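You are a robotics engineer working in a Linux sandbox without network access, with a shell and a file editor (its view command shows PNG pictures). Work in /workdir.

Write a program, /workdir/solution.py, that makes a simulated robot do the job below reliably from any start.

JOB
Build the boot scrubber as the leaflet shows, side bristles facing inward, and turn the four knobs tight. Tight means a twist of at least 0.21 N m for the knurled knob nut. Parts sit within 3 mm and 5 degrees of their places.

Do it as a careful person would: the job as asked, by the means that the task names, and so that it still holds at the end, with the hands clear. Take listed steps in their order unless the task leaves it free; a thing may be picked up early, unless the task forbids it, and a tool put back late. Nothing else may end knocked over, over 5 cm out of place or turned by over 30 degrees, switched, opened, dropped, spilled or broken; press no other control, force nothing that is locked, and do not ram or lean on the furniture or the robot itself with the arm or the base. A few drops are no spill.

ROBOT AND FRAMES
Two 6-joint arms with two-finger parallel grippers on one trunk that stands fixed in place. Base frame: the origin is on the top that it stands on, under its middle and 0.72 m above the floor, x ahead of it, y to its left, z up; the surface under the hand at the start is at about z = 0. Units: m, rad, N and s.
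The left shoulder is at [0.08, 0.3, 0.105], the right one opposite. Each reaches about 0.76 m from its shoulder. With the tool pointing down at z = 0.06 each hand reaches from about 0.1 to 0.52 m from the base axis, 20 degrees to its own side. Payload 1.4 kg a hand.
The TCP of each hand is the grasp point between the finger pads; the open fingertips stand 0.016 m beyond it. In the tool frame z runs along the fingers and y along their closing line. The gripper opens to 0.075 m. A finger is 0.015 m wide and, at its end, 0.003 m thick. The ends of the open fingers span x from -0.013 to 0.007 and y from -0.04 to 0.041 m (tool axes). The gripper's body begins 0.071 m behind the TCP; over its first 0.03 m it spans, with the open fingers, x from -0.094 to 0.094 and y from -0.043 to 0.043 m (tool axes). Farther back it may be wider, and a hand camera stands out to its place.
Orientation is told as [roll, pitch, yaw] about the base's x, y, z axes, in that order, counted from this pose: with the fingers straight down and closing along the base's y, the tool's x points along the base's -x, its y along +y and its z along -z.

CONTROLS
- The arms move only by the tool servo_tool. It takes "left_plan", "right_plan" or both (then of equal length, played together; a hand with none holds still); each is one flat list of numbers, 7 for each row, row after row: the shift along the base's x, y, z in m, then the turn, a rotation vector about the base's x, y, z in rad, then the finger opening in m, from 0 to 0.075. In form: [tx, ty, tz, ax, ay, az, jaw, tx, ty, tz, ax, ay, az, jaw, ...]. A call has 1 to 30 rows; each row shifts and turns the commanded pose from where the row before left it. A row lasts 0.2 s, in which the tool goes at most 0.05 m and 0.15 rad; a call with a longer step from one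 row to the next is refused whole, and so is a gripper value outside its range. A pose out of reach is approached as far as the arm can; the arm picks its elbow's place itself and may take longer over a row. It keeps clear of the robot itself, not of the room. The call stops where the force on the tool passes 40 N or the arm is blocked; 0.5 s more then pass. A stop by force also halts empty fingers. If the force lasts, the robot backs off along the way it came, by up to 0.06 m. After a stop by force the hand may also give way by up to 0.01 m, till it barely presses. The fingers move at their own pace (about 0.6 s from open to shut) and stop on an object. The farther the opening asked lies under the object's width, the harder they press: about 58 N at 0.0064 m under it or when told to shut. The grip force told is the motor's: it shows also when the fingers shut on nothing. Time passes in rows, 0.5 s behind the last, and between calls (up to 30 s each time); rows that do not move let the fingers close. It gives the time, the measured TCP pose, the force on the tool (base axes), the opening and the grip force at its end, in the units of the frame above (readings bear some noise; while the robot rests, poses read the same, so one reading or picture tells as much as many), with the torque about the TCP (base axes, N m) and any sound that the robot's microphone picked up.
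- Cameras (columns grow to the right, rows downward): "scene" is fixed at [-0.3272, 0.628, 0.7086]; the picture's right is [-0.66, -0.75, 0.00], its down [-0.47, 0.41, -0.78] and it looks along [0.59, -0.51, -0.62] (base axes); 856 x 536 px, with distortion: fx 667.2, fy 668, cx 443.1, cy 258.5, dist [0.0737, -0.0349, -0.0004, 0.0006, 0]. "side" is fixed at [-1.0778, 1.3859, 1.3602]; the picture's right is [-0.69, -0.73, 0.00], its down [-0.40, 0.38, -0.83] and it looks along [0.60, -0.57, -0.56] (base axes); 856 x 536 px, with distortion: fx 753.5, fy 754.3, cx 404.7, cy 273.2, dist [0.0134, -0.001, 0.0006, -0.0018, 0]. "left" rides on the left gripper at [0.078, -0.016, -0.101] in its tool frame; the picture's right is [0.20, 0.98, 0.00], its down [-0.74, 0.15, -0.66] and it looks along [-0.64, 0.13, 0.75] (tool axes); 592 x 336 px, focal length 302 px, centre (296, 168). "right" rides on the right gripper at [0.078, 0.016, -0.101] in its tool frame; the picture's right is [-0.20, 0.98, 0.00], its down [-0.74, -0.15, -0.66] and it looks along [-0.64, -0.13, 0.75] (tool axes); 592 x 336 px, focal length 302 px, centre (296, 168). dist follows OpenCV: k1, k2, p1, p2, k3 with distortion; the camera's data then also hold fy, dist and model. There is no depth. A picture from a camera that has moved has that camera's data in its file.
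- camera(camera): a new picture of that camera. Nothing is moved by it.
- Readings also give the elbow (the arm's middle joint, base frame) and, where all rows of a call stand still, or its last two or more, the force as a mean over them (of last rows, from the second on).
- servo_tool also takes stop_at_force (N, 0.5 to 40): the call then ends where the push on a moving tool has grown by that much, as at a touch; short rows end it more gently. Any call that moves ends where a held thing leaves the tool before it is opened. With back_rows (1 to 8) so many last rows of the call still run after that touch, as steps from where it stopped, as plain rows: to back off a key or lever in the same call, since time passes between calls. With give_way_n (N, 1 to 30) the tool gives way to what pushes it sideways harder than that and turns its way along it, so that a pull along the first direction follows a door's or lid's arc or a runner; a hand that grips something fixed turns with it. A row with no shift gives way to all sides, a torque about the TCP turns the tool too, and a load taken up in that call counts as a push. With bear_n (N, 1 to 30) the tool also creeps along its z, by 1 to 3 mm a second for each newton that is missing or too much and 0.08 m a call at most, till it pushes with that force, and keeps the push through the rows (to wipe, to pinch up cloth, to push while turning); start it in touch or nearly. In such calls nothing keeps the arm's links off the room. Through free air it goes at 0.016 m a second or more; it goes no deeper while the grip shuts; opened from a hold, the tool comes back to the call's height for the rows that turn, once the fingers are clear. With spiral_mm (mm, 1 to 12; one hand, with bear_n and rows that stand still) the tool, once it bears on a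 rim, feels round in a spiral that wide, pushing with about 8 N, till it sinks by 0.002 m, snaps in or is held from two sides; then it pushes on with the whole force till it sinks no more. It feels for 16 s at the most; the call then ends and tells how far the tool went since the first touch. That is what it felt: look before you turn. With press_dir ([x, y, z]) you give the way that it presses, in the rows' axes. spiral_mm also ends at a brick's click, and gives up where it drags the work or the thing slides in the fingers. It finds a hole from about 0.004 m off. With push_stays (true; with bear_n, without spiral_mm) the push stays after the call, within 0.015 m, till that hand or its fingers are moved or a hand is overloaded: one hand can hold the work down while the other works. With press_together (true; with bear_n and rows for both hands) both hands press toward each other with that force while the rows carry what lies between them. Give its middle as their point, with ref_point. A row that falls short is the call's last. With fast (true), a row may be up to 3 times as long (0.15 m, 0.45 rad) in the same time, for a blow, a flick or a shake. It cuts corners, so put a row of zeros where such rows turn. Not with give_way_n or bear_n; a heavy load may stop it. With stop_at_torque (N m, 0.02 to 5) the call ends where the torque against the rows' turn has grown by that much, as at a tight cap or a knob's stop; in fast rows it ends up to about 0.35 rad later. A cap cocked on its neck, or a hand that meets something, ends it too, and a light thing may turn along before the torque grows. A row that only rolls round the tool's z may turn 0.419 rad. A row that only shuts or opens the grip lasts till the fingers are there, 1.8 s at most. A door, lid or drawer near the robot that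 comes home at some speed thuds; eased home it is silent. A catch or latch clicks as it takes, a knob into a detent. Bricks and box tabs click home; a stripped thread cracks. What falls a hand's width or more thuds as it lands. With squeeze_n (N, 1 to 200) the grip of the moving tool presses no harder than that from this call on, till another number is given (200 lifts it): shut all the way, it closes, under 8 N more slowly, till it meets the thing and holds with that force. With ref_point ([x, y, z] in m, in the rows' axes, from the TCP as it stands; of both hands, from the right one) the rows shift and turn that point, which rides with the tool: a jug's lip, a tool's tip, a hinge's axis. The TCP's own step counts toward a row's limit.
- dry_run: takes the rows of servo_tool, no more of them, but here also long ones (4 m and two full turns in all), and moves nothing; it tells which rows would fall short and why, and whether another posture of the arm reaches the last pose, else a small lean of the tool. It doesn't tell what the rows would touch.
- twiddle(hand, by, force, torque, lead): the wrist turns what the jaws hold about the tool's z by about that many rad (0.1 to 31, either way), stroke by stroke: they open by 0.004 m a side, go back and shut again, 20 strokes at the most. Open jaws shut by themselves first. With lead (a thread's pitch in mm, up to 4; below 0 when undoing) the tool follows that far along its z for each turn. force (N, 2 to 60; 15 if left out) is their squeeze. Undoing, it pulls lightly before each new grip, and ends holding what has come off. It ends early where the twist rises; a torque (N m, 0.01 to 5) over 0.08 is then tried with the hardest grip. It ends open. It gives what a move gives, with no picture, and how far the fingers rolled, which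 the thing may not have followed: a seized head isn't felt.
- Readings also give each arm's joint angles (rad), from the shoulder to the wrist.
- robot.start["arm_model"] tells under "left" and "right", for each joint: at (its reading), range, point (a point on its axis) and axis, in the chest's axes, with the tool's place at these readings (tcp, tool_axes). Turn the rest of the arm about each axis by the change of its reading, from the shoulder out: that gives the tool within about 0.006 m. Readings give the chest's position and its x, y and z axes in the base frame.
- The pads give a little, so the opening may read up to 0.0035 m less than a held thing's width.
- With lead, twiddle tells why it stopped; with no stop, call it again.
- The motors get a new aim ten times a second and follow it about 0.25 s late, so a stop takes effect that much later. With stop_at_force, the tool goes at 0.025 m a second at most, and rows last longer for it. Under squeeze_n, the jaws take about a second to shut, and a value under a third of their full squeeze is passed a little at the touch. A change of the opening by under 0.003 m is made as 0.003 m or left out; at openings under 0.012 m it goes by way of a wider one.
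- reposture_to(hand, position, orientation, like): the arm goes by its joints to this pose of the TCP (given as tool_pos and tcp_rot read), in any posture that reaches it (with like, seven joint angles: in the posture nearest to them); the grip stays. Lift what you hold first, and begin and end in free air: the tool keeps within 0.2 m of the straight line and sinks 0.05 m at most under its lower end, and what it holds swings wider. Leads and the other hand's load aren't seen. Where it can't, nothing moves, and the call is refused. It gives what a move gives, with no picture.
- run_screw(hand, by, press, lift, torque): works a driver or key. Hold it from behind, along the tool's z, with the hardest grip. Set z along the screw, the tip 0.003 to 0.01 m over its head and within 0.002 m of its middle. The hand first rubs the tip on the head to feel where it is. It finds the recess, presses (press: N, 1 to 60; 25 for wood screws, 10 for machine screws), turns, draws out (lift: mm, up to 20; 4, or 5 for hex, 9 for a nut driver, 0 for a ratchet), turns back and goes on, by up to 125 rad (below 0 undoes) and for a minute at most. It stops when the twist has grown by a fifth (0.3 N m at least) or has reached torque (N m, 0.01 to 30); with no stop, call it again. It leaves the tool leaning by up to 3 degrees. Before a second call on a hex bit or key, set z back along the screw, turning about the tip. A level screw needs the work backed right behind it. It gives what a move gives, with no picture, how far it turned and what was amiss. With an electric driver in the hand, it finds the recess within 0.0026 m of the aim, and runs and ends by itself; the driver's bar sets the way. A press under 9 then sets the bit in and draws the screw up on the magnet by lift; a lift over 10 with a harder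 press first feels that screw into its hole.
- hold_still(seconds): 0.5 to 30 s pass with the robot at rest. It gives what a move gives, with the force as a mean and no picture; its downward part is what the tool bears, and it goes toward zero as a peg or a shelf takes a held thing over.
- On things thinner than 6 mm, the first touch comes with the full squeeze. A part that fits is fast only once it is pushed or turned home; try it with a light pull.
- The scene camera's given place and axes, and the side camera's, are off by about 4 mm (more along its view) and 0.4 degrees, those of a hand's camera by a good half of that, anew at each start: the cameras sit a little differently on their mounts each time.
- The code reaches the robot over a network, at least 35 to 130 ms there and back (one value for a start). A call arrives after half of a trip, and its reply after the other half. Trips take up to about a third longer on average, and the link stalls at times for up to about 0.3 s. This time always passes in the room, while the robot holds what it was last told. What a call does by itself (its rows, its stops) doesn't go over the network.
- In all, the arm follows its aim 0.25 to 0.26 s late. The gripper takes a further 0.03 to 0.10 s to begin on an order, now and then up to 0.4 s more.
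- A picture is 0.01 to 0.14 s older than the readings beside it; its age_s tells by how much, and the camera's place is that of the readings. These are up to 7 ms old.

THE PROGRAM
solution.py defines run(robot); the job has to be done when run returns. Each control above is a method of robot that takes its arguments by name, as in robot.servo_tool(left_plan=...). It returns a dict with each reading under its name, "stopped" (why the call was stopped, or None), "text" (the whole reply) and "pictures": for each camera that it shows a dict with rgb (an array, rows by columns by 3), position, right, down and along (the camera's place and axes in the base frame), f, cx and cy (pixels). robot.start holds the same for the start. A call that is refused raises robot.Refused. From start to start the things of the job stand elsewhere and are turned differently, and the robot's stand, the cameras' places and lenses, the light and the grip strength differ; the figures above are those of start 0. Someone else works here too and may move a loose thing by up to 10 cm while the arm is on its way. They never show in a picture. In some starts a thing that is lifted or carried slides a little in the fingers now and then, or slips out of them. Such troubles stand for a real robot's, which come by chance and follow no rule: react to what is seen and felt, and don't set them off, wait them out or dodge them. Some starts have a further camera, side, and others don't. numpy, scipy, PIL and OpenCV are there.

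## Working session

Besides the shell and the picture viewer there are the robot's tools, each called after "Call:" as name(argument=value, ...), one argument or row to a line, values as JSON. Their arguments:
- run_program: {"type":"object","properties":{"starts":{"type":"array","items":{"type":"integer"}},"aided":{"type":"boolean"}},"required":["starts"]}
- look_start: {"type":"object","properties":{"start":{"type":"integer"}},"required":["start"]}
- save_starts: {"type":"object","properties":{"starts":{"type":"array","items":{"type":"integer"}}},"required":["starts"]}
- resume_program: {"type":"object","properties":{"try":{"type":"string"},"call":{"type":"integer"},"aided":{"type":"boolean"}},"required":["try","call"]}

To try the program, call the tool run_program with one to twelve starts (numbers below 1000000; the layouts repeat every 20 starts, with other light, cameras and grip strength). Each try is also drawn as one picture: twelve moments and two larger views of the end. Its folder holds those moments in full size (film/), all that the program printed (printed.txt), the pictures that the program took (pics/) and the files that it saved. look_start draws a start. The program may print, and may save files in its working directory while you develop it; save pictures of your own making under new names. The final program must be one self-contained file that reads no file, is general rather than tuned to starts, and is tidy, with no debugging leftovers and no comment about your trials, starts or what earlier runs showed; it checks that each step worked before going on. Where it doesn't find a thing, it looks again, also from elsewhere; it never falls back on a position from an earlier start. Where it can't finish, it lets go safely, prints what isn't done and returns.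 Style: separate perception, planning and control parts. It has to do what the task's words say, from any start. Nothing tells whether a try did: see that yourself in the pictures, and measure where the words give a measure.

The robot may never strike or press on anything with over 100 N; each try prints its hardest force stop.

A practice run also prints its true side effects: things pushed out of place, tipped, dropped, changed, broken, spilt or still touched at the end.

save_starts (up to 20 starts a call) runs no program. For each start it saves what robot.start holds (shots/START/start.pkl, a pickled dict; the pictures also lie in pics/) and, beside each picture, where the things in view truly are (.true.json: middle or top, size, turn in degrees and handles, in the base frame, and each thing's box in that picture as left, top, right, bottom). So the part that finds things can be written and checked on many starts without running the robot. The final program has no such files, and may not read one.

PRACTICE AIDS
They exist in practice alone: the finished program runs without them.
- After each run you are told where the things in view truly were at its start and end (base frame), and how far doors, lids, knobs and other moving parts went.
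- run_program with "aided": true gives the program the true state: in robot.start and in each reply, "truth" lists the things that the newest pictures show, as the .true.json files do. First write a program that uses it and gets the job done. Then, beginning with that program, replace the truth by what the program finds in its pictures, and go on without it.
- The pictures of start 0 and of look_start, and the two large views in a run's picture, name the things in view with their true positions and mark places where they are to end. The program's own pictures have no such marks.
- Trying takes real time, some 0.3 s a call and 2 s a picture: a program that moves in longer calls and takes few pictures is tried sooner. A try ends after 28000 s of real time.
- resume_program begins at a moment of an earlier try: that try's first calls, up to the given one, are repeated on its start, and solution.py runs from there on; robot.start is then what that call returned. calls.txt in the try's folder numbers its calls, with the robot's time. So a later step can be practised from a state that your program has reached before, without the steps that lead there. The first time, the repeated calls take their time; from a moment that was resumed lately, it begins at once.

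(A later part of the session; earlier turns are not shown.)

```bash
cd /workdir; ls -la . src dev runs; wc -l src/* dev/*.py
```

```text
.:
total 44
drwxr-xr-x  9 agent agent 4096 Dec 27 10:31 .
drwxr-xr-x 22 root  root  4096 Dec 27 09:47 ..
drwxr-xr-x  2 agent agent 4096 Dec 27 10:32 dev
drwxr-xr-x  2 agent agent 4096 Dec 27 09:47 pics
drwxr-xr-x 10 agent agent 4096 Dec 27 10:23 runs
drwxr-xr-x 22 agent agent 4096 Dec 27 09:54 shots
-rw-r--r--  1 agent agent 4347 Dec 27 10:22 solution.py
drwxr-xr-x  2 agent agent 4096 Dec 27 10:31 src
drwxr-xr-x  3 agent agent 4096 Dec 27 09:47 start0
drwxr-xr-x  2 agent agent 4096 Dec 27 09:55 v

dev:
total 83824
drwxr-xr-x 2 agent agent     4096 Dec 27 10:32 .
drwxr-xr-x 9 agent agent     4096 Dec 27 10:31 ..
-rw-r--r-- 1 agent agent     3325 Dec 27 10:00 base0.py
-rw-r--r-- 1 agent agent     2189 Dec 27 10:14 cal1.py
-rw-r--r-- 1 agent agent     1596 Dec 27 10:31 core.py
-rw-r--r-- 1 agent agent     2705 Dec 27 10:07 eng0.py
-rw-r--r-- 1 agent agent 85781935 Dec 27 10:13 geo1.pkl
-rw-r--r-- 1 agent agent     6564 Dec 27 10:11 geo1.py
-rw-r--r-- 1 agent agent     1825 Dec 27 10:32 geo2.pkl
-rw-r--r-- 1 agent agent     3411 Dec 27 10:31 geo2.py
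-rw-r--r-- 1 agent agent     2113 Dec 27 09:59 kin0.py
-rw-r--r-- 1 agent agent      719 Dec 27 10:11 t1.py
-rw-r--r-- 1 agent agent     1738 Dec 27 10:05 vw.py

runs:
total 40
drwxr-xr-x 10 agent agent 4096 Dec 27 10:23 .
drwxr-xr-x  9 agent agent 4096 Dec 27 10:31 ..
drwxr-xr-x  3 agent agent 4096 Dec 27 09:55 002_start16
drwxr-xr-x  4 agent agent 4096 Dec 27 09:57 003_start16
drwxr-xr-x  4 agent agent 4096 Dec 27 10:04 004_start0
drwxr-xr-x  4 agent agent 4096 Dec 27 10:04 004_start1
drwxr-xr-x  4 agent agent 4096 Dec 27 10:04 004_start16
drwxr-xr-x  4 agent agent 4096 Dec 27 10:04 004_start2
drwxr-xr-x  4 agent agent 4096 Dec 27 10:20 005_start0
drwxr-xr-x  4 agent agent 4096 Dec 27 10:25 006_start0

src:
total 36
drwxr-xr-x 2 agent agent 4096 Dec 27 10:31 .
drwxr-xr-x 9 agent agent 4096 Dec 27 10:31 ..
-rw-r--r-- 1 agent agent 7035 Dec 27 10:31 a_geometry.py
-rw-r--r-- 1 agent agent 1220 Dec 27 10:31 b_shapes.py
-rw-r--r-- 1 agent agent 6964 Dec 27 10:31 c_fit.py
-rw-r--r-- 1 agent agent 7722 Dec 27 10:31 e_kin.py
  187 src/a_geometry.py
   20 src/b_shapes.py
  139 src/c_fit.py
  137 src/e_kin.py
   67 dev/base0.py
   32 dev/cal1.py
   24 dev/core.py
   55 dev/eng0.py
   97 dev/geo1.py
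   53 dev/geo2.py
   47 dev/kin0.py
   12 dev/t1.py
   36 dev/vw.py
  906 total
```

```bash
cd /workdir; cat src/a_geometry.py src/b_shapes.py src/c_fit.py
```

```text
"""Builds the boot scrubber with two arms.

The file has five parts: geometry and the shapes of things, perception, the
arms' kinematics, planning, and control, which ends in the job itself.
Poses are 4 x 4 matrices in metres; a twist is (shift, rotation vector).
"""
import itertools
from dataclasses import dataclass, field

import cv2
import numpy as np
from scipy.ndimage import gaussian_filter1d
from scipy.spatial.transform import Rotation

# =============================================================================
# Geometry
# =============================================================================

MM = 0.001
DEG = np.pi / 180
X_AXIS, Y_AXIS, UP = np.eye(3)


def unit(v):
    return v / np.maximum(np.linalg.norm(v, axis=-1, keepdims=True), 1e-12)


def rotation(vector):
    return cv2.Rodrigues(np.asarray(vector, float))[0]


def rotation_vector(matrix):
    return Rotation.from_matrix(matrix).as_rotvec()


def frame(position=(0, 0, 0), axes=np.eye(3)):
    pose = np.eye(4)
    pose[:3, :3], pose[:3, 3] = axes, position
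    return pose


def shift(x=0.0, y=0.0, z=0.0):
    return frame((x, y, z))


def turn(axis, angle):
    return frame(axes=rotation(axis * angle))


def turn_about(point, vector):
    axes = rotation(vector)
    return frame(point - axes @ point, axes)


def inverse(pose):
    return frame(-pose[:3, :3].T @ pose[:3, 3], pose[:3, :3].T)


def carry(pose, points):
    return points @ pose[:3, :3].T + pose[:3, 3]


def from_twist(twist):
    return frame(twist[:3], rotation(twist[3:]))


def to_twist(pose):
    return np.r_[pose[:3, 3], rotation_vector(pose[:3, :3])]


def adjoint(pose):
    """Takes twists from the frame of `pose` into the frame that it is given in."""
    axes = pose[:3, :3]
    return np.block([[axes, np.cross(pose[:3, 3], axes.T).T], [np.zeros((3, 3)), axes]])


def blend(start, end, share):
    step = rotation(share * rotation_vector(end[:3, :3] @ start[:3, :3].T))
    return frame(start[:3, 3] + share * (end[:3, 3] - start[:3, 3]), step @ start[:3, :3])


def gap(a, b):
    """Distance and angle between two poses."""
    twist = to_twist(inverse(a) @ b)
    return np.linalg.norm(twist[:3]), np.linalg.norm(twist[3:])


def heading(pose):
    return np.arctan2(pose[1, 0], pose[0, 0])


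def spread(shifts, turns):
    """Covariance of a twist from its standard deviations in mm and degrees."""
    return np.diag(np.r_[np.broadcast_to(shifts, 3) * MM, np.broadcast_to(turns, 3) * DEG] ** 2)


def rectangle(x0, x1, y0, y1, z):
    return np.array([[x0, y0, z], [x1, y0, z], [x1, y1, z], [x0, y1, z]], float)


def circle(radius, z, x=0.0, y=0.0, corners=20):
    angle = np.arange(corners) * 2 * np.pi / corners
    return np.c_[x + radius * np.cos(angle), y + radius * np.sin(angle), np.full(corners, z)]


class Solid:
    """The body between two level outlines (mm, anticlockwise), with points along its edges.

    `look` tells how the edges show in pictures: "plain" ones in any way, those of a
    "dark" solid or a "bore" darker inside, those of a "relief" only as shaded flanks,
    and "blurred" ones not at all. A "bore" or an "opening" is a hole: it has rims but no body.
    """

    def __init__(self, bottom, top, look="plain", spacing=3.0):
        bottom, top = bottom * MM, top * MM
        self.look, self.hollow = look, look in ("bore", "opening")
        next_bottom, next_top = np.roll(bottom, -1, 0), np.roll(top, -1, 0)
        flanks = unit(np.cross(next_bottom - top, next_top - bottom))
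        normals = np.vstack([flanks, -UP, UP])
        anchors = np.vstack([(bottom + next_top) / 2, bottom[0], top[0]])
        self.planes = np.c_[normals, -(normals * anchors).sum(1)]
        corners = np.vstack([bottom, top])
        self.low, self.high = corners.min(0), corners.max(0)
        edges = []
        for i, flank in enumerate(flanks):
            edges += [(bottom[i], next_bottom[i], -UP, flank), (top[i], next_top[i], UP, flank)]
            if not self.hollow:
                edges.append((bottom[i], top[i], flanks[i - 1], flank))
        rows = []
        for start, end, face, flank in edges:
            length = np.linalg.norm(end - start)
            count = int(np.ceil(length / (spacing * MM)))
            for share in (np.arange(count) + 0.5) / count:
                point = start + share * (end - start)
                along = (end - start) / count
                inward = unit(np.cross(flank, along))
                inward *= np.sign(inward @ (corners.mean(0) - point))
                rows.append((point, along, face, flank, -flank if self.hollow else inward))
        self.points, self.steps, self.faces, self.flanks, self.inward = np.array(rows).transpose(1, 0, 2)


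def block(x0, x1, y0, y1, z0, z1, **options):
    return Solid(rectangle(x0, x1, y0, y1, z0), rectangle(x0, x1, y0, y1, z1), **options)


def drum(radius, z0, z1, x=0.0, y=0.0, corners=20, **options):
    return Solid(circle(radius, z0, x, y, corners), circle(radius, z1, x, y, corners), **options)


class Shape:
    """A rigid thing made of solids."""

    def __init__(self, *solids):
        self.solids = solids
        bodies = [solid for solid in solids if not solid.hollow]
        self.planes = np.vstack([solid.planes for solid in bodies])
        self.firsts = np.cumsum([0] + [len(solid.planes) for solid in bodies[:-1]])
        hull = np.vstack([solid.points for solid in bodies])
        self.hull = hull[np.unique(np.round(hull / (5 * MM)), axis=0, return_index=True)[1]]
        self.low = np.min([solid.low for solid in bodies], 0)
        self.high = np.max([solid.high for solid in bodies], 0)
        self.middle = (self.low + self.high) / 2
        shown = [solid for solid in solids if solid.look != "blurred"] or bodies[:1]
        for name in ("points", "steps", "faces", "flanks", "inward"):
            setattr(self, name, np.vstack([getattr(solid, name) for solid in shown]))
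        self.looks = np.concatenate([[solid.look] * len(solid.points) for solid in shown])

    def box_distance(self, points):
        return np.maximum(self.low - points, points - self.high).max(1)

    def distance(self, points):
        """How far points in the shape's frame are outside it (never overrated)."""
        heights = points @ self.planes[:, :3].T + self.planes[:, 3]
        return np.maximum.reduceat(heights, self.firsts, axis=1).min(1)

    def hides(self, eye, points):
        """Which points the shape hides from the eye; both are in the shape's frame."""
        rays = points - eye
        lengths = np.linalg.norm(rays, axis=1, keepdims=True)
        slopes = (rays / lengths) @ self.planes[:, :3].T
        slopes[np.abs(slopes) < 1e-9] = 1e-9
        hits = -(self.planes[:, :3] @ eye + self.planes[:, 3]) / slopes
        enter = np.maximum.reduceat(np.where(slopes < 0, hits, -1e9), self.firsts, axis=1)
        leave = np.minimum.reduceat(np.where(slopes > 0, hits, 1e9), self.firsts, axis=1)
        return ((leave - enter > 0.3 * MM) & (enter < lengths - 1.5 * MM) & (leave > 0)).any(1)


# =============================================================================
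# Shapes of the kit and of the hand (mm)
# =============================================================================

def base_shape(g):
    ribs = [Solid(rectangle(-g['rl'], g['rl'], y - g['rb'], y + g['rb'], g['pt']), rectangle(-g['rl'], g['rl'], y - g['rt'], y + g['rt'], g['rh']), "relief", 5)
            for y in (-75, -25, 25, 75)]
    stops = [Solid(rectangle(*sorted((s * g['ei'], s * g['eo'])), -g['el'], g['el'], g['pt']), rectangle(*sorted((s * g['ti'], s * g['to'])), -g['el'], g['el'], g['eh']), "relief", 5) for s in (-1, 1)]
    studs = [drum(g['sr'], g['pt'], g['top'], a * g['sx'], b * g['sy'], 16) for a in (-1, 1) for b in (-1, 1)]
    return Shape(block(-g['px'], g['px'], -g['py'], g['py'], g['pb'], g['pe'], spacing=5), *ribs, *stops, *studs)


def hand_shape(opening):
    fingers = []
    for s in (-1, 1):
        inner = s * opening / MM / 2
        fingers.append(Solid(rectangle(-50, 31, *sorted((inner - s * 2, inner + s * 32)), -73), rectangle(-10, 8, *sorted((inner - s * 2, inner + s * 5)), 19), "blurred", 6))
    return Shape(*fingers, block(-90, 32, -55, 55, -101, -68, look="blurred", spacing=6))


# =============================================================================
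# Perception: fitting shapes to the edges in pictures
# =============================================================================

class View:
    """A picture with the pose of its camera and the (shape, pose) pairs that rode along with it."""

    def __init__(self, picture, pose, riders=()):
        self.image = picture["rgb"].astype(np.float32)
        self.focal, self.centre = picture["f"], np.array([picture["cx"], picture["cy"]]) - 0.5
        self.size = np.array(self.image.shape[1::-1])
        self.pose, self.riders = pose, list(riders)

    @property
    def eye(self):
        return self.pose[:3, 3]

    def project(self, points):
        local = (points - self.eye) @ self.pose[:3, :3]
        return self.centre + self.focal * local[..., :2] / np.maximum(local[..., 2:], 1e-3)

    def frames(self, pixels, border=4):
        return ((pixels > border) & (pixels < self.size - 1 - border)).all(-1)

    def shows(self, points, bodies=()):
        """Which points are in the picture and hidden by neither the bodies nor the riders."""
        shown = self.frames(self.project(points))
        for shape, pose in [*self.riders, *bodies]:
            if shown.any():
                back = inverse(pose)
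                shown[shown] = ~shape.hides(carry(back, self.eye), carry(back, points[shown]))
        return shown


def sample(image, pixels):
    """The image's values at an array (rows, columns, 2) of places."""
    places = np.ascontiguousarray(pixels, np.float32)
    return cv2.remap(image, places, None, cv2.INTER_LINEAR, borderMode=cv2.BORDER_REPLICATE)


@dataclass
class Outline:
    """The edge points of a shape that one view should show."""
    points: np.ndarray      # in the shape's frame
    pixels: np.ndarray
    normals: np.ndarray     # across the edge, in the picture
    signs: np.ndarray       # +1 where it is brighter along the normal, -1 darker, 0 unknown
    weights: np.ndarray     # the share of an independent measurement that each is worth


def outline(view, shape, pose, bodies=()):
    sight = unit(carry(inverse(pose), view.eye) - shape.points)
    face, flank = (shape.faces * sight).sum(1), (shape.flanks * sight).sum(1)
    crease = ((shape.faces * shape.flanks).sum(1) < 0.8) & (face > 0.05) & (flank > 0.05)
    rim = (face > 0) != (flank > 0)
    relief, bore, dark = shape.looks == "relief", shape.looks == "bore", shape.looks == "dark"
    wanted = np.where(relief, (flank > 0.15) & (np.abs(shape.faces[:, 2]) > 0.9), rim | (crease & ~dark))
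    wanted = np.where(bore | (shape.looks == "opening"), face > 0.2, wanted)
    index = np.flatnonzero(wanted)
    index = index[view.shows(carry(pose, shape.points[index]), [(shape, pose), *bodies])]
    points = shape.points[index]

    def moved(offsets):
        return view.project(carry(pose, points + offsets))

    pixels = moved(0)
    along = (moved(shape.steps[index] / 10) - pixels) * 10
    normals = unit(along[:, ::-1] * [-1, 1])
    inward = np.where(dark[index, None], -shape.faces[index] - shape.flanks[index], shape.inward[index])
    signs = -np.sign(((moved(inward * 0.1 * MM) - pixels) * normals).sum(1)) * (relief | bore | dark)[index]
    return Outline(points, pixels, normals, signs, np.minimum(np.linalg.norm(along, axis=1) / 4, 1))


def find_edges(view, line, width):
    """For each point of an outline: how far across it the picture's edge lies, and how clear that is."""
    span = np.ceil(2.5 * width + 2)
    offsets = np.arange(-span, span + 0.25, 0.5)
    across = line.pixels[:, None] + offsets[:, None] * line.normals[:, None]
    along = (line.normals[:, ::-1] * [-1, 1])[:, None]
    profiles = np.mean([sample(view.image, across + step * along) for step in (-1.3, 0, 1.3)], 0)
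    slopes = 2 * gaussian_filter1d(profiles, 1.2, axis=1, order=1, mode="nearest")
    signs = line.signs[:, None]
    strength = np.where(signs == 0, np.sqrt((slopes ** 2).mean(2)), np.maximum(signs * slopes.mean(2), 0))
    strength /= profiles.mean((1, 2))[:, None] + 20
    inner = strength[:, 1:-1]
    peaks = (inner >= strength[:, :-2]) & (inner > strength[:, 2:])
    merit = peaks * np.minimum(inner, 0.08 + 0.2 * inner) * np.exp(-0.5 * (offsets[1:-1] / (1.5 * width)) ** 2)
    rows, best = np.arange(len(merit)), merit.argmax(1) + 1
    before, peak, after = (strength[rows, best + step] for step in (-1, 0, 1))
    clarity = np.clip((peak - 0.015) / 0.04, 0, 1) * (merit.max(1) > 0)
    refined = offsets[best] + 0.25 * (before - after) / np.minimum(before - 2 * peak + after, -1e-9)
    return np.where(clarity > 0, refined, 0), clarity


@dataclass
class Fit:
    pose: np.ndarray
    information: np.ndarray     # what the pictures tell about a twist in the shape's frame
    support: float              # the share of the expected edges that are there
    amount: float               # how many edge points that is


def fit_shape(shape, pose, prior, views, bodies=(), widths=(3, 2, 1.3, 1), expected=None):
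    """Moves a shape from `pose` till its edges lie on those of the views.

    `prior` is the covariance of the pose about `expected` (by default the given pose).
    """
    anchor, stiffness = inverse(pose if expected is None else expected), np.linalg.inv(prior)
    result = Fit(pose, np.zeros((6, 6)), 0.0, 0.0)
    for width in widths:
        matches, wanted = [], 0.0
        for view in views:
            line = outline(view, shape, pose, bodies)
            if len(line.points):
                offsets, clarity = find_edges(view, line, width)
                matches.append((view, line, (line.pixels * line.normals).sum(1) + offsets, clarity * line.weights))
                wanted += line.weights.sum()
        if not matches:
            break
        for _ in range(3):
            information, pull, found = np.zeros((6, 6)), np.zeros(6), 0.0
            for view, line, goals, weights in matches:
                relative = inverse(view.pose) @ pose
                local = carry(relative, line.points)
                depth = np.maximum(local[:, 2:], 1e-3)
                reach = (local[:, :2] / depth * line.normals).sum(1, keepdims=True)
                misses = goals - line.normals @ view.centre - view.focal * reach[:, 0]
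                slopes = (view.focal / depth * np.c_[line.normals, -reach]) @ relative[:3, :3]
                jacobian = np.c_[slopes, np.cross(line.points, slopes)]
                trust = weights / (1 + (misses / (0.5 * width)) ** 2) / width ** 2
                information += jacobian.T @ (jacobian * trust[:, None])
                pull += jacobian.T @ (trust * misses)
                found += (weights * np.exp(-0.5 * (misses / 0.8) ** 2)).sum()
            step = np.linalg.solve(information + stiffness, pull - stiffness @ to_twist(anchor @ pose))
            pose = pose @ from_twist(step)
        result = Fit(pose, information, found / wanted, found)
    return result
```

```bash
cd /workdir; cat src/e_kin.py dev/core.py dev/vw.py dev/geo2.py
```

```text
# =============================================================================
# Kinematics, and their calibration against the scrubber's base
# =============================================================================

JOINTS = [0, 1, 3, 4, 5, 6]
TOOL_DOWN = np.diag([-1.0, 1.0, -1.0])


class Chain:
    """An arm as its readings tell it: a turntable, three pitch joints, a side swing and a roll."""

    def __init__(self, model, chest):
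        self.rest = np.array(model["at"])[JOINTS]
        self.limits = np.array(model["range"])[JOINTS]
        self.points = np.array(model["point"])[JOINTS] + chest
        self.axes = unit(np.array(model["axis"])[JOINTS])
        self.tool = frame(model["tcp"] + chest, Rotation.from_matrix(np.transpose(model["tool_axes"])).as_matrix())
        self.foot = self.points[0]
        self.flat = np.r_[0, self.rest[1:4], np.pi / 2, 0]
        self.flat_tool, points, self.flat_axes = self.forward(self.flat)
        self.hand_length = (self.flat_tool[:3, 3] - points[4]) @ self.flat_tool[:3, 2]
        wrist = self.flat_tool[:3, 3] - self.hand_length * self.flat_tool[:3, 2]
        self.links = np.diff([p[0] + 1j * p[2] for p in (self.foot, *points[1:4], wrist)])

    def forward(self, joints):
        """The tool's pose, and a point on each joint's axis with that axis."""
        motion, points, axes = np.eye(4), [], []
        for point, axis, angle in zip(self.points, self.axes, joints - self.rest):
            points.append(carry(motion, point))
            axes.append(motion[:3, :3] @ axis)
            motion = motion @ turn_about(point, axis * angle)
        return motion @ self.tool, np.array(points), np.array(axes)

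    def solve(self, poses):
        """Joint angles for tool poses (..., 4, 4), and how far they are inside their ranges."""
        side, along = poses[..., :3, 1], poses[..., :3, 2]
        wrist = poses[..., :3, 3] - self.hand_length * along - self.foot
        bearing = np.arctan2(wrist[..., 1], wrist[..., 0])
        outward = np.stack([np.cos(bearing), np.sin(bearing), 0 * bearing], -1)
        across = np.cross(UP, outward)
        pointing = (along * outward).sum(-1) + 1j * along[..., 2]
        pitch = -np.angle(pointing / (self.flat_tool[0, 2] + 1j * self.flat_tool[2, 2]))
        base, upper, fore, last = self.links
        reach = np.hypot(wrist[..., 0], wrist[..., 1]) + 1j * wrist[..., 2] - base - last * np.exp(-1j * pitch)
        cosine = (abs(reach) ** 2 + abs(upper) ** 2 - abs(fore) ** 2) / (2 * abs(reach) * abs(upper))
        elbow = abs(upper) * np.exp(1j * (np.angle(reach) + np.arccos(np.clip(cosine, -1, 1))))
        first, second = -np.angle(elbow / upper), -np.angle((reach - elbow) / fore)
        swing = np.arcsin(np.clip((along * across).sum(-1), -1, 1))
        roll = np.arctan2((np.cross(across, side) * along).sum(-1), (across * side).sum(-1))
        signs = np.sign([self.flat_axes[0, 2], 1, 1, 1, self.flat_axes[4, 0], -self.flat_axes[5, 2]])
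        joints = self.flat + signs * np.stack([bearing, first, second - first, pitch - second, swing, roll], -1)
        room = np.minimum(joints - self.limits[:, 0], self.limits[:, 1] - joints).min(-1)
        return joints, np.minimum(room, (0.98 - np.abs(cosine)) * 5)


class Calibration:
    """Tells true poses from read ones, and learns to from views of the scrubber's base.

    The unknowns are the joints' zero errors (6), the sag of the pitch joints (3),
    a shift of the whole arm (3) and the seat of the camera (6).
    """

    MEAN = np.r_[np.zeros(6), np.array([0.08, 0.13, 0.3]) * DEG, np.zeros(9)]
    DEVIATION = np.r_[np.array([2, 0.8, 1, 2.5, 2.5, 2.5, 0.06, 0.08, 0.25]) * DEG,
                      np.array([15, 15, 6, 1.5, 1.5, 2]) * MM, np.full(3, 0.2 * DEG)]
    WEIGHTS = ((2, 10.0), (3, 8.0), (4, 5.0))      # N, at these joints
    HAND_WEIGHT = 9.0
    PLAY = spread(0.3, 0.07)                       # what the model leaves unexplained, at the camera

    def __init__(self, chain):
        self.chain = chain
        self.values, self.covariance = self.MEAN.copy(), np.diag(self.DEVIATION ** 2)
        self.sightings = []

    def loads(self, joints):
        """The tool's pose as read, and the torques of gravity on the pitch joints."""
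        tool, points, axes = self.chain.forward(joints)
        weights = [(points[j], j, weight) for j, weight in self.WEIGHTS]
        weights.append((tool[:3, 3] - 0.11 * tool[:3, 2], 5, self.HAND_WEIGHT))
        moments = [sum(weight * (place - points[j]) for place, at, weight in weights if at > j) for j in (1, 2, 3)]
        return tool, (np.cross(moments, -UP) * axes[1:4]).sum(1)

    def true_joints(self, joints, torques):
        return joints + self.values[:6] + np.r_[0, self.values[6:9] * torques, 0, 0]

    def correction(self, joints):
        """The motion that takes the read pose of anything on the hand to its true pose."""
        read, torques = self.loads(joints)
        return frame(self.values[9:12]) @ self.chain.forward(self.true_joints(joints, torques))[0] @ inverse(read)

    def solve(self, poses):
        """Joint readings that put the tool at true poses, and their room to the limits."""
        joints, room = self.chain.solve(frame(-self.values[9:12]) @ poses)
        joints = joints - self.values[:6] - np.r_[0, self.values[6:9] * [6, 5, 0.5], 0, 0]
        limits = self.chain.limits
        inside = np.minimum(joints - limits[:, 0], limits[:, 1] - joints).min(-1)
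        return joints, np.where(room > -0.1, np.minimum(inside, room + 0.1), room)

    def tool(self, joints):
        return frame(self.values[9:12]) @ self.chain.forward(self.true_joints(joints, self.loads(joints)[1]))[0]

    def camera(self, joints, read):
        return self.correction(joints) @ read @ from_twist(self.values[12:])

    def sensitivity(self, joints, camera):
        """How the camera's pose changes with the unknowns, as twists in the room's frame."""
        torques = self.loads(joints)[1]
        _, points, axes = self.chain.forward(self.true_joints(joints, torques))
        screws = np.c_[np.cross(points + self.values[9:12], axes), axes].T
        return np.c_[screws, screws[:, 1:4] * torques, np.eye(6, 3), adjoint(camera)]

    def doubt(self, joints, camera, target):
        """Covariance of where a thing at `target` seems to be from this camera, in the thing's frame."""
        slopes = adjoint(inverse(target)) @ self.sensitivity(joints, camera)
        lever = adjoint(inverse(target) @ camera)
        return slopes @ self.covariance @ slopes.T + lever @ self.PLAY @ lever.T

    def learn(self, joints, read, base, seen, covariance):
        """Adds a sighting: the base, which stands at `base`, was seen at `seen` in the camera's frame."""
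        lever = adjoint(inverse(seen))
        weight = np.linalg.inv(covariance + lever @ self.PLAY @ lever.T)
        self.sightings.append((joints, read, base, seen, weight))
        for _ in range(3 if len(self.sightings) < 8 else 1):
            information = np.diag(self.DEVIATION ** -2.0)
            pull = information @ (self.MEAN - self.values)
            for joints, read, base, seen, weight in self.sightings:
                camera = self.camera(joints, read)
                miss = to_twist(inverse(base) @ camera @ seen)
                slopes = adjoint(inverse(base)) @ self.sensitivity(joints, camera)
                if len(self.sightings) >= 6:
                    weight = weight / max(1.0, np.sqrt(miss @ weight @ miss / 12))
                information += slopes.T @ weight @ slopes
                pull -= slopes.T @ weight @ miss
            self.covariance = np.linalg.inv(information)
            self.values = self.values + self.covariance @ pull


import glob,sys
sys.path.insert(0,'/workdir/dev')
for f in sorted(glob.glob('/workdir/src/[a-y]_*.py')): exec(compile(open(f).read(),f,'exec'))
from vw import sheet,bgr,load
import pickle,time
np.set_printoptions(linewidth=200,suppress=True,precision=3)
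def camT(P): return frame(P['position'],Rotation.from_matrix(np.array([P['right'],P['down'],P['along']]).T).as_matrix())
def toolT(r,h): return frame(r[h+'_tool_pos'],Rotation.from_euler('xyz',r[h+'_tcp_rot']).as_matrix()@TOOL_DOWN)
def overlay(view,items,S=2,bodies=(),gamma=1,crop=None,txt=None):
    im=np.clip(255*(view.image[:,:,::-1]/255)**gamma,0,255).astype(np.uint8); im=cv2.resize(im,None,fx=S,fy=S,interpolation=cv2.INTER_CUBIC)
    for k,(shape,pose) in enumerate(items):
        ln=outline(view,shape,pose,list(bodies)+[b for j,b in enumerate(items) if j!=k])
        if not len(ln.points): continue
        off,cl=find_edges(view,ln,1)
        for p,o,c in zip(ln.pixels,off,cl): cv2.circle(im,tuple(np.round(((p+.5)*S-.5)*16).astype(int)),14,(0,255,0) if (abs(o)<1 and c>.3) else (255,0,255),-1,cv2.LINE_AA,4)
    if crop is not None: im=im[int(crop[1]*S):int(crop[3]*S),int(crop[0]*S):int(crop[2]*S)].copy()
    if txt is not None: cv2.putText(im,str(txt),(3,im.shape[0]-6),0,0.6,(0,255,255),2)
    return im
def wire(im,view,shape,pose,S=1,col=(0,255,255)):
    for so in shape.solids:
        X=carry(pose,so.points); X=X[(X-view.eye)@view.pose[:3,2]>0.01]
        for p in view.project(X):
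            if abs(p).max()<3000: cv2.circle(im,tuple(np.round(((p+.5)*S-.5)*16).astype(int)),12,col,-1,cv2.LINE_AA,4)
    return im
import cv2, numpy as np, pickle, sys
def sheet(ims,cols,out,scale=1.0):
    ims=[cv2.resize(i,None,fx=scale,fy=scale,interpolation=cv2.INTER_CUBIC if scale>1 else cv2.INTER_AREA) for i in ims]
    H=max(i.shape[0] for i in ims);W=max(i.shape[1] for i in ims)
    rows=(len(ims)+cols-1)//cols
    S=np.zeros((rows*H,cols*W,3),np.uint8)
    for k,i in enumerate(ims): S[k//cols*H:k//cols*H+i.shape[0],k%cols*W:k%cols*W+i.shape[1]]=i
    cv2.imwrite(out,S)
def bgr(P,txt=None):
    i=np.ascontiguousarray(P['rgb'][:,:,::-1])
    if txt is not None: cv2.putText(i,str(txt),(3,i.shape[0]-6),0,0.6,(0,255,255),2)
    return i
def load(run): return pickle.load(open(f'/workdir/runs/{run}/log.pkl','rb'))
def proj(P,X):
    R=np.array([P['right'],P['down'],P['along']]); c=(np.atleast_2d(X)-P['position'])@R.T
    return np.c_[P['cx']+P['f']*c[:,0]/c[:,2],P['cy']+P['f']*c[:,1]/c[:,2]]
def box_edges(c,s):
    c=np.array(c);s=np.array(s)/2;E=[]
    for a in range(3):
        for u in(-1,1):
            for v in(-1,1):
                p=np.zeros(3);p[(a+1)%3]=u;p[(a+2)%3]=v;q=p.copy();p[a]=-1;q[a]=1
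                E.append((c+p*s,c+q*s))
    return E
def draw(im,P,E,col=(0,0,255),sc=1):
    for a,b in E:
        X=a+np.linspace(0,1,12)[:,None]*(b-a)
        X=X[(X-P['position'])@P['along']>0.02]
        if len(X)<2: continue
        u=(proj(P,X)+0.5)*sc-0.5
        cv2.polylines(im,[np.round(u*16).astype(np.int32)],False,col,1,cv2.LINE_AA,4)
def rect(P,x0,x1,y0,y1,z,res=0.0004):
    xs=np.arange(x1,x0,-res);ys=np.arange(y1,y0,-res)
    X,Y=np.meshgrid(xs,ys,indexing='ij')
    u=proj(P,np.c_[X.ravel(),Y.ravel(),np.full(X.size,z)]).astype(np.float32).reshape(*X.shape,2)
    return cv2.remap(bgr(P),u[...,0],u[...,1],cv2.INTER_CUBIC)
from core import *
g=dict(pt=12,rl=101,rb=4.65,rt=2.05,rh=18.1,ei=105.4,eo=112,ti=108,to=112,el=81,eh=18.1,sr=3.8,top=128.5,sx=85,sy=100,px=129.6,py=124.6,pb=0,pe=11.5)
_,D0=pickle.load(open('geo1.pkl','rb'))
D=[]
for d in D0:
    if d['q']<0.6: continue
    l=d['l'];h=l['cam']; C=d['B']@shift(z=0.0063)@d['T']; read=camT(l['pic'])
    tool=C@inverse(read)@toolT(l['r'],h)
    D.append(dict(s=d['s'],h=h,l=l,B=d['B'],v=View(l['pic'],C,[(hand_shape(0.075),tool)]),P=d['B'],read=read,q=np.array(l['r'][h+'_joint angles'])[JOINTS]))
keys=['rb','rt','rh','ei','eo','ti','to','eh','sr','top','sx','sy','px','py','pe','pb']
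def tune(mk,g,keys,D,iters=4,prior=spread(10,3),bodies=lambda d:()):
  for it in range(iters):
    S=mk(g); Sk=[]
    for k in keys:
        g2=dict(g);g2[k]+=1e-3; S2=mk(g2)
        if len(S2.points)!=len(S.points): g2[k]-=2e-3; S2=mk(g2); Sk.append(-(S2.points-S.points)/1e-3)
        else: Sk.append((S2.points-S.points)/1e-3)
    A=np.eye(len(keys))*.5;b=np.zeros(len(keys));sup=[]
    ix={p.tobytes():i for i,p in enumerate(S.points)}
    for d in D:
        vs=d['vs'] if 'vs' in d else [d['v']]
        f=fit_shape(S,d['P'],prior,vs,bodies(d),widths=(2,1.3,1) if it==0 else (1,),expected=d.get('E')); d['P']=f.pose; d['f']=f; sup.append(f.support)
        Js=[];Gs=[];Ws=[];Rs=[]
        for v in vs:
            ln=outline(v,S,f.pose,bodies(d))
            if not len(ln.points): continue
            off,cl=find_edges(v,ln,1); w=cl*ln.weights/(1+(off/.7)**2)
            I=np.array([ix[p.tobytes()] for p in ln.points])
            sl=np.stack([((v.project(carry(f.pose,ln.points+1e-5*e))-ln.pixels)*ln.normals).sum(1)/1e-5 for e in np.eye(3)],1)
            Js.append(np.c_[sl,np.cross(ln.points,sl)]); Gs.append(np.stack([(s[I]*sl).sum(1) for s in Sk],1)); Ws.append(w); Rs.append(off)
        if not Js: continue
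        J,G,w,off=map(np.concatenate,(Js,Gs,Ws,Rs)); W=w[:,None]
        Hc=np.linalg.inv(J.T@(W*J)+np.linalg.inv(prior)); C=G.T@(W*J)
        A+=G.T@(W*G)-C@Hc@C.T; b+=G.T@(w*off)
    for k,x in zip(keys,np.linalg.solve(A,b)): g[k]+=float(np.clip(1.5*x,-1,1))
    print(np.percentile(sup,[5,25,50,90]),{k:round(g[k],2) for k in keys},flush=True)
if __name__=='__main__':
    t=time.time(); tune(base_shape,g,keys,D,6); print(time.time()-t)
    S=base_shape(g); cal={}
    for s in (0,1,2,16):
        st=load(f'004_start{s}')['start']
        for h in('left','right'):
            c=Calibration(Chain(st['arm_model'][h],np.array([0,0,.105]))); dd=[d for d in D if d['s']==s and d['h']==h and d['f'].support>0.5]
            for d in dd: c.learn(d['q'],d['read'],d['B'],inverse(d['v'].pose)@d['P'],np.linalg.inv(d['f'].information/4+np.eye(6)))
            E=[]
            for d in dd:
                C=c.camera(d['q'],d['read']); tip=carry(inverse(d['read']),toolT(d['l']['r'],h)[:3,3]); Cm=d['B']@inverse(d['P'])@d['v'].pose
                E.append(np.r_[(carry(C,tip)-carry(Cm,tip))/MM,to_twist(inverse(C)@Cm)[3:]/DEG])
            qq,room=c.chain.solve(np.array([toolT(d['l']['r'],h) for d in dd]))
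            print(s,h,len(dd),np.sqrt(np.mean(np.square(E),0)),np.round(c.values[:9]/DEG,2),np.round(c.values[9:15]/MM,1),'ik',np.abs(qq-[d['q'] for d in dd]).max().round(4))
            cal[s,h]=c.values
    pickle.dump((g,cal),open('geo2.pkl','wb'))
    sheet([overlay(D[i]['v'],[(S,D[i]['P'])],3,crop=(150,0,450,220)) for i in (14,19,27,40)],2,'../v/a.png')
```

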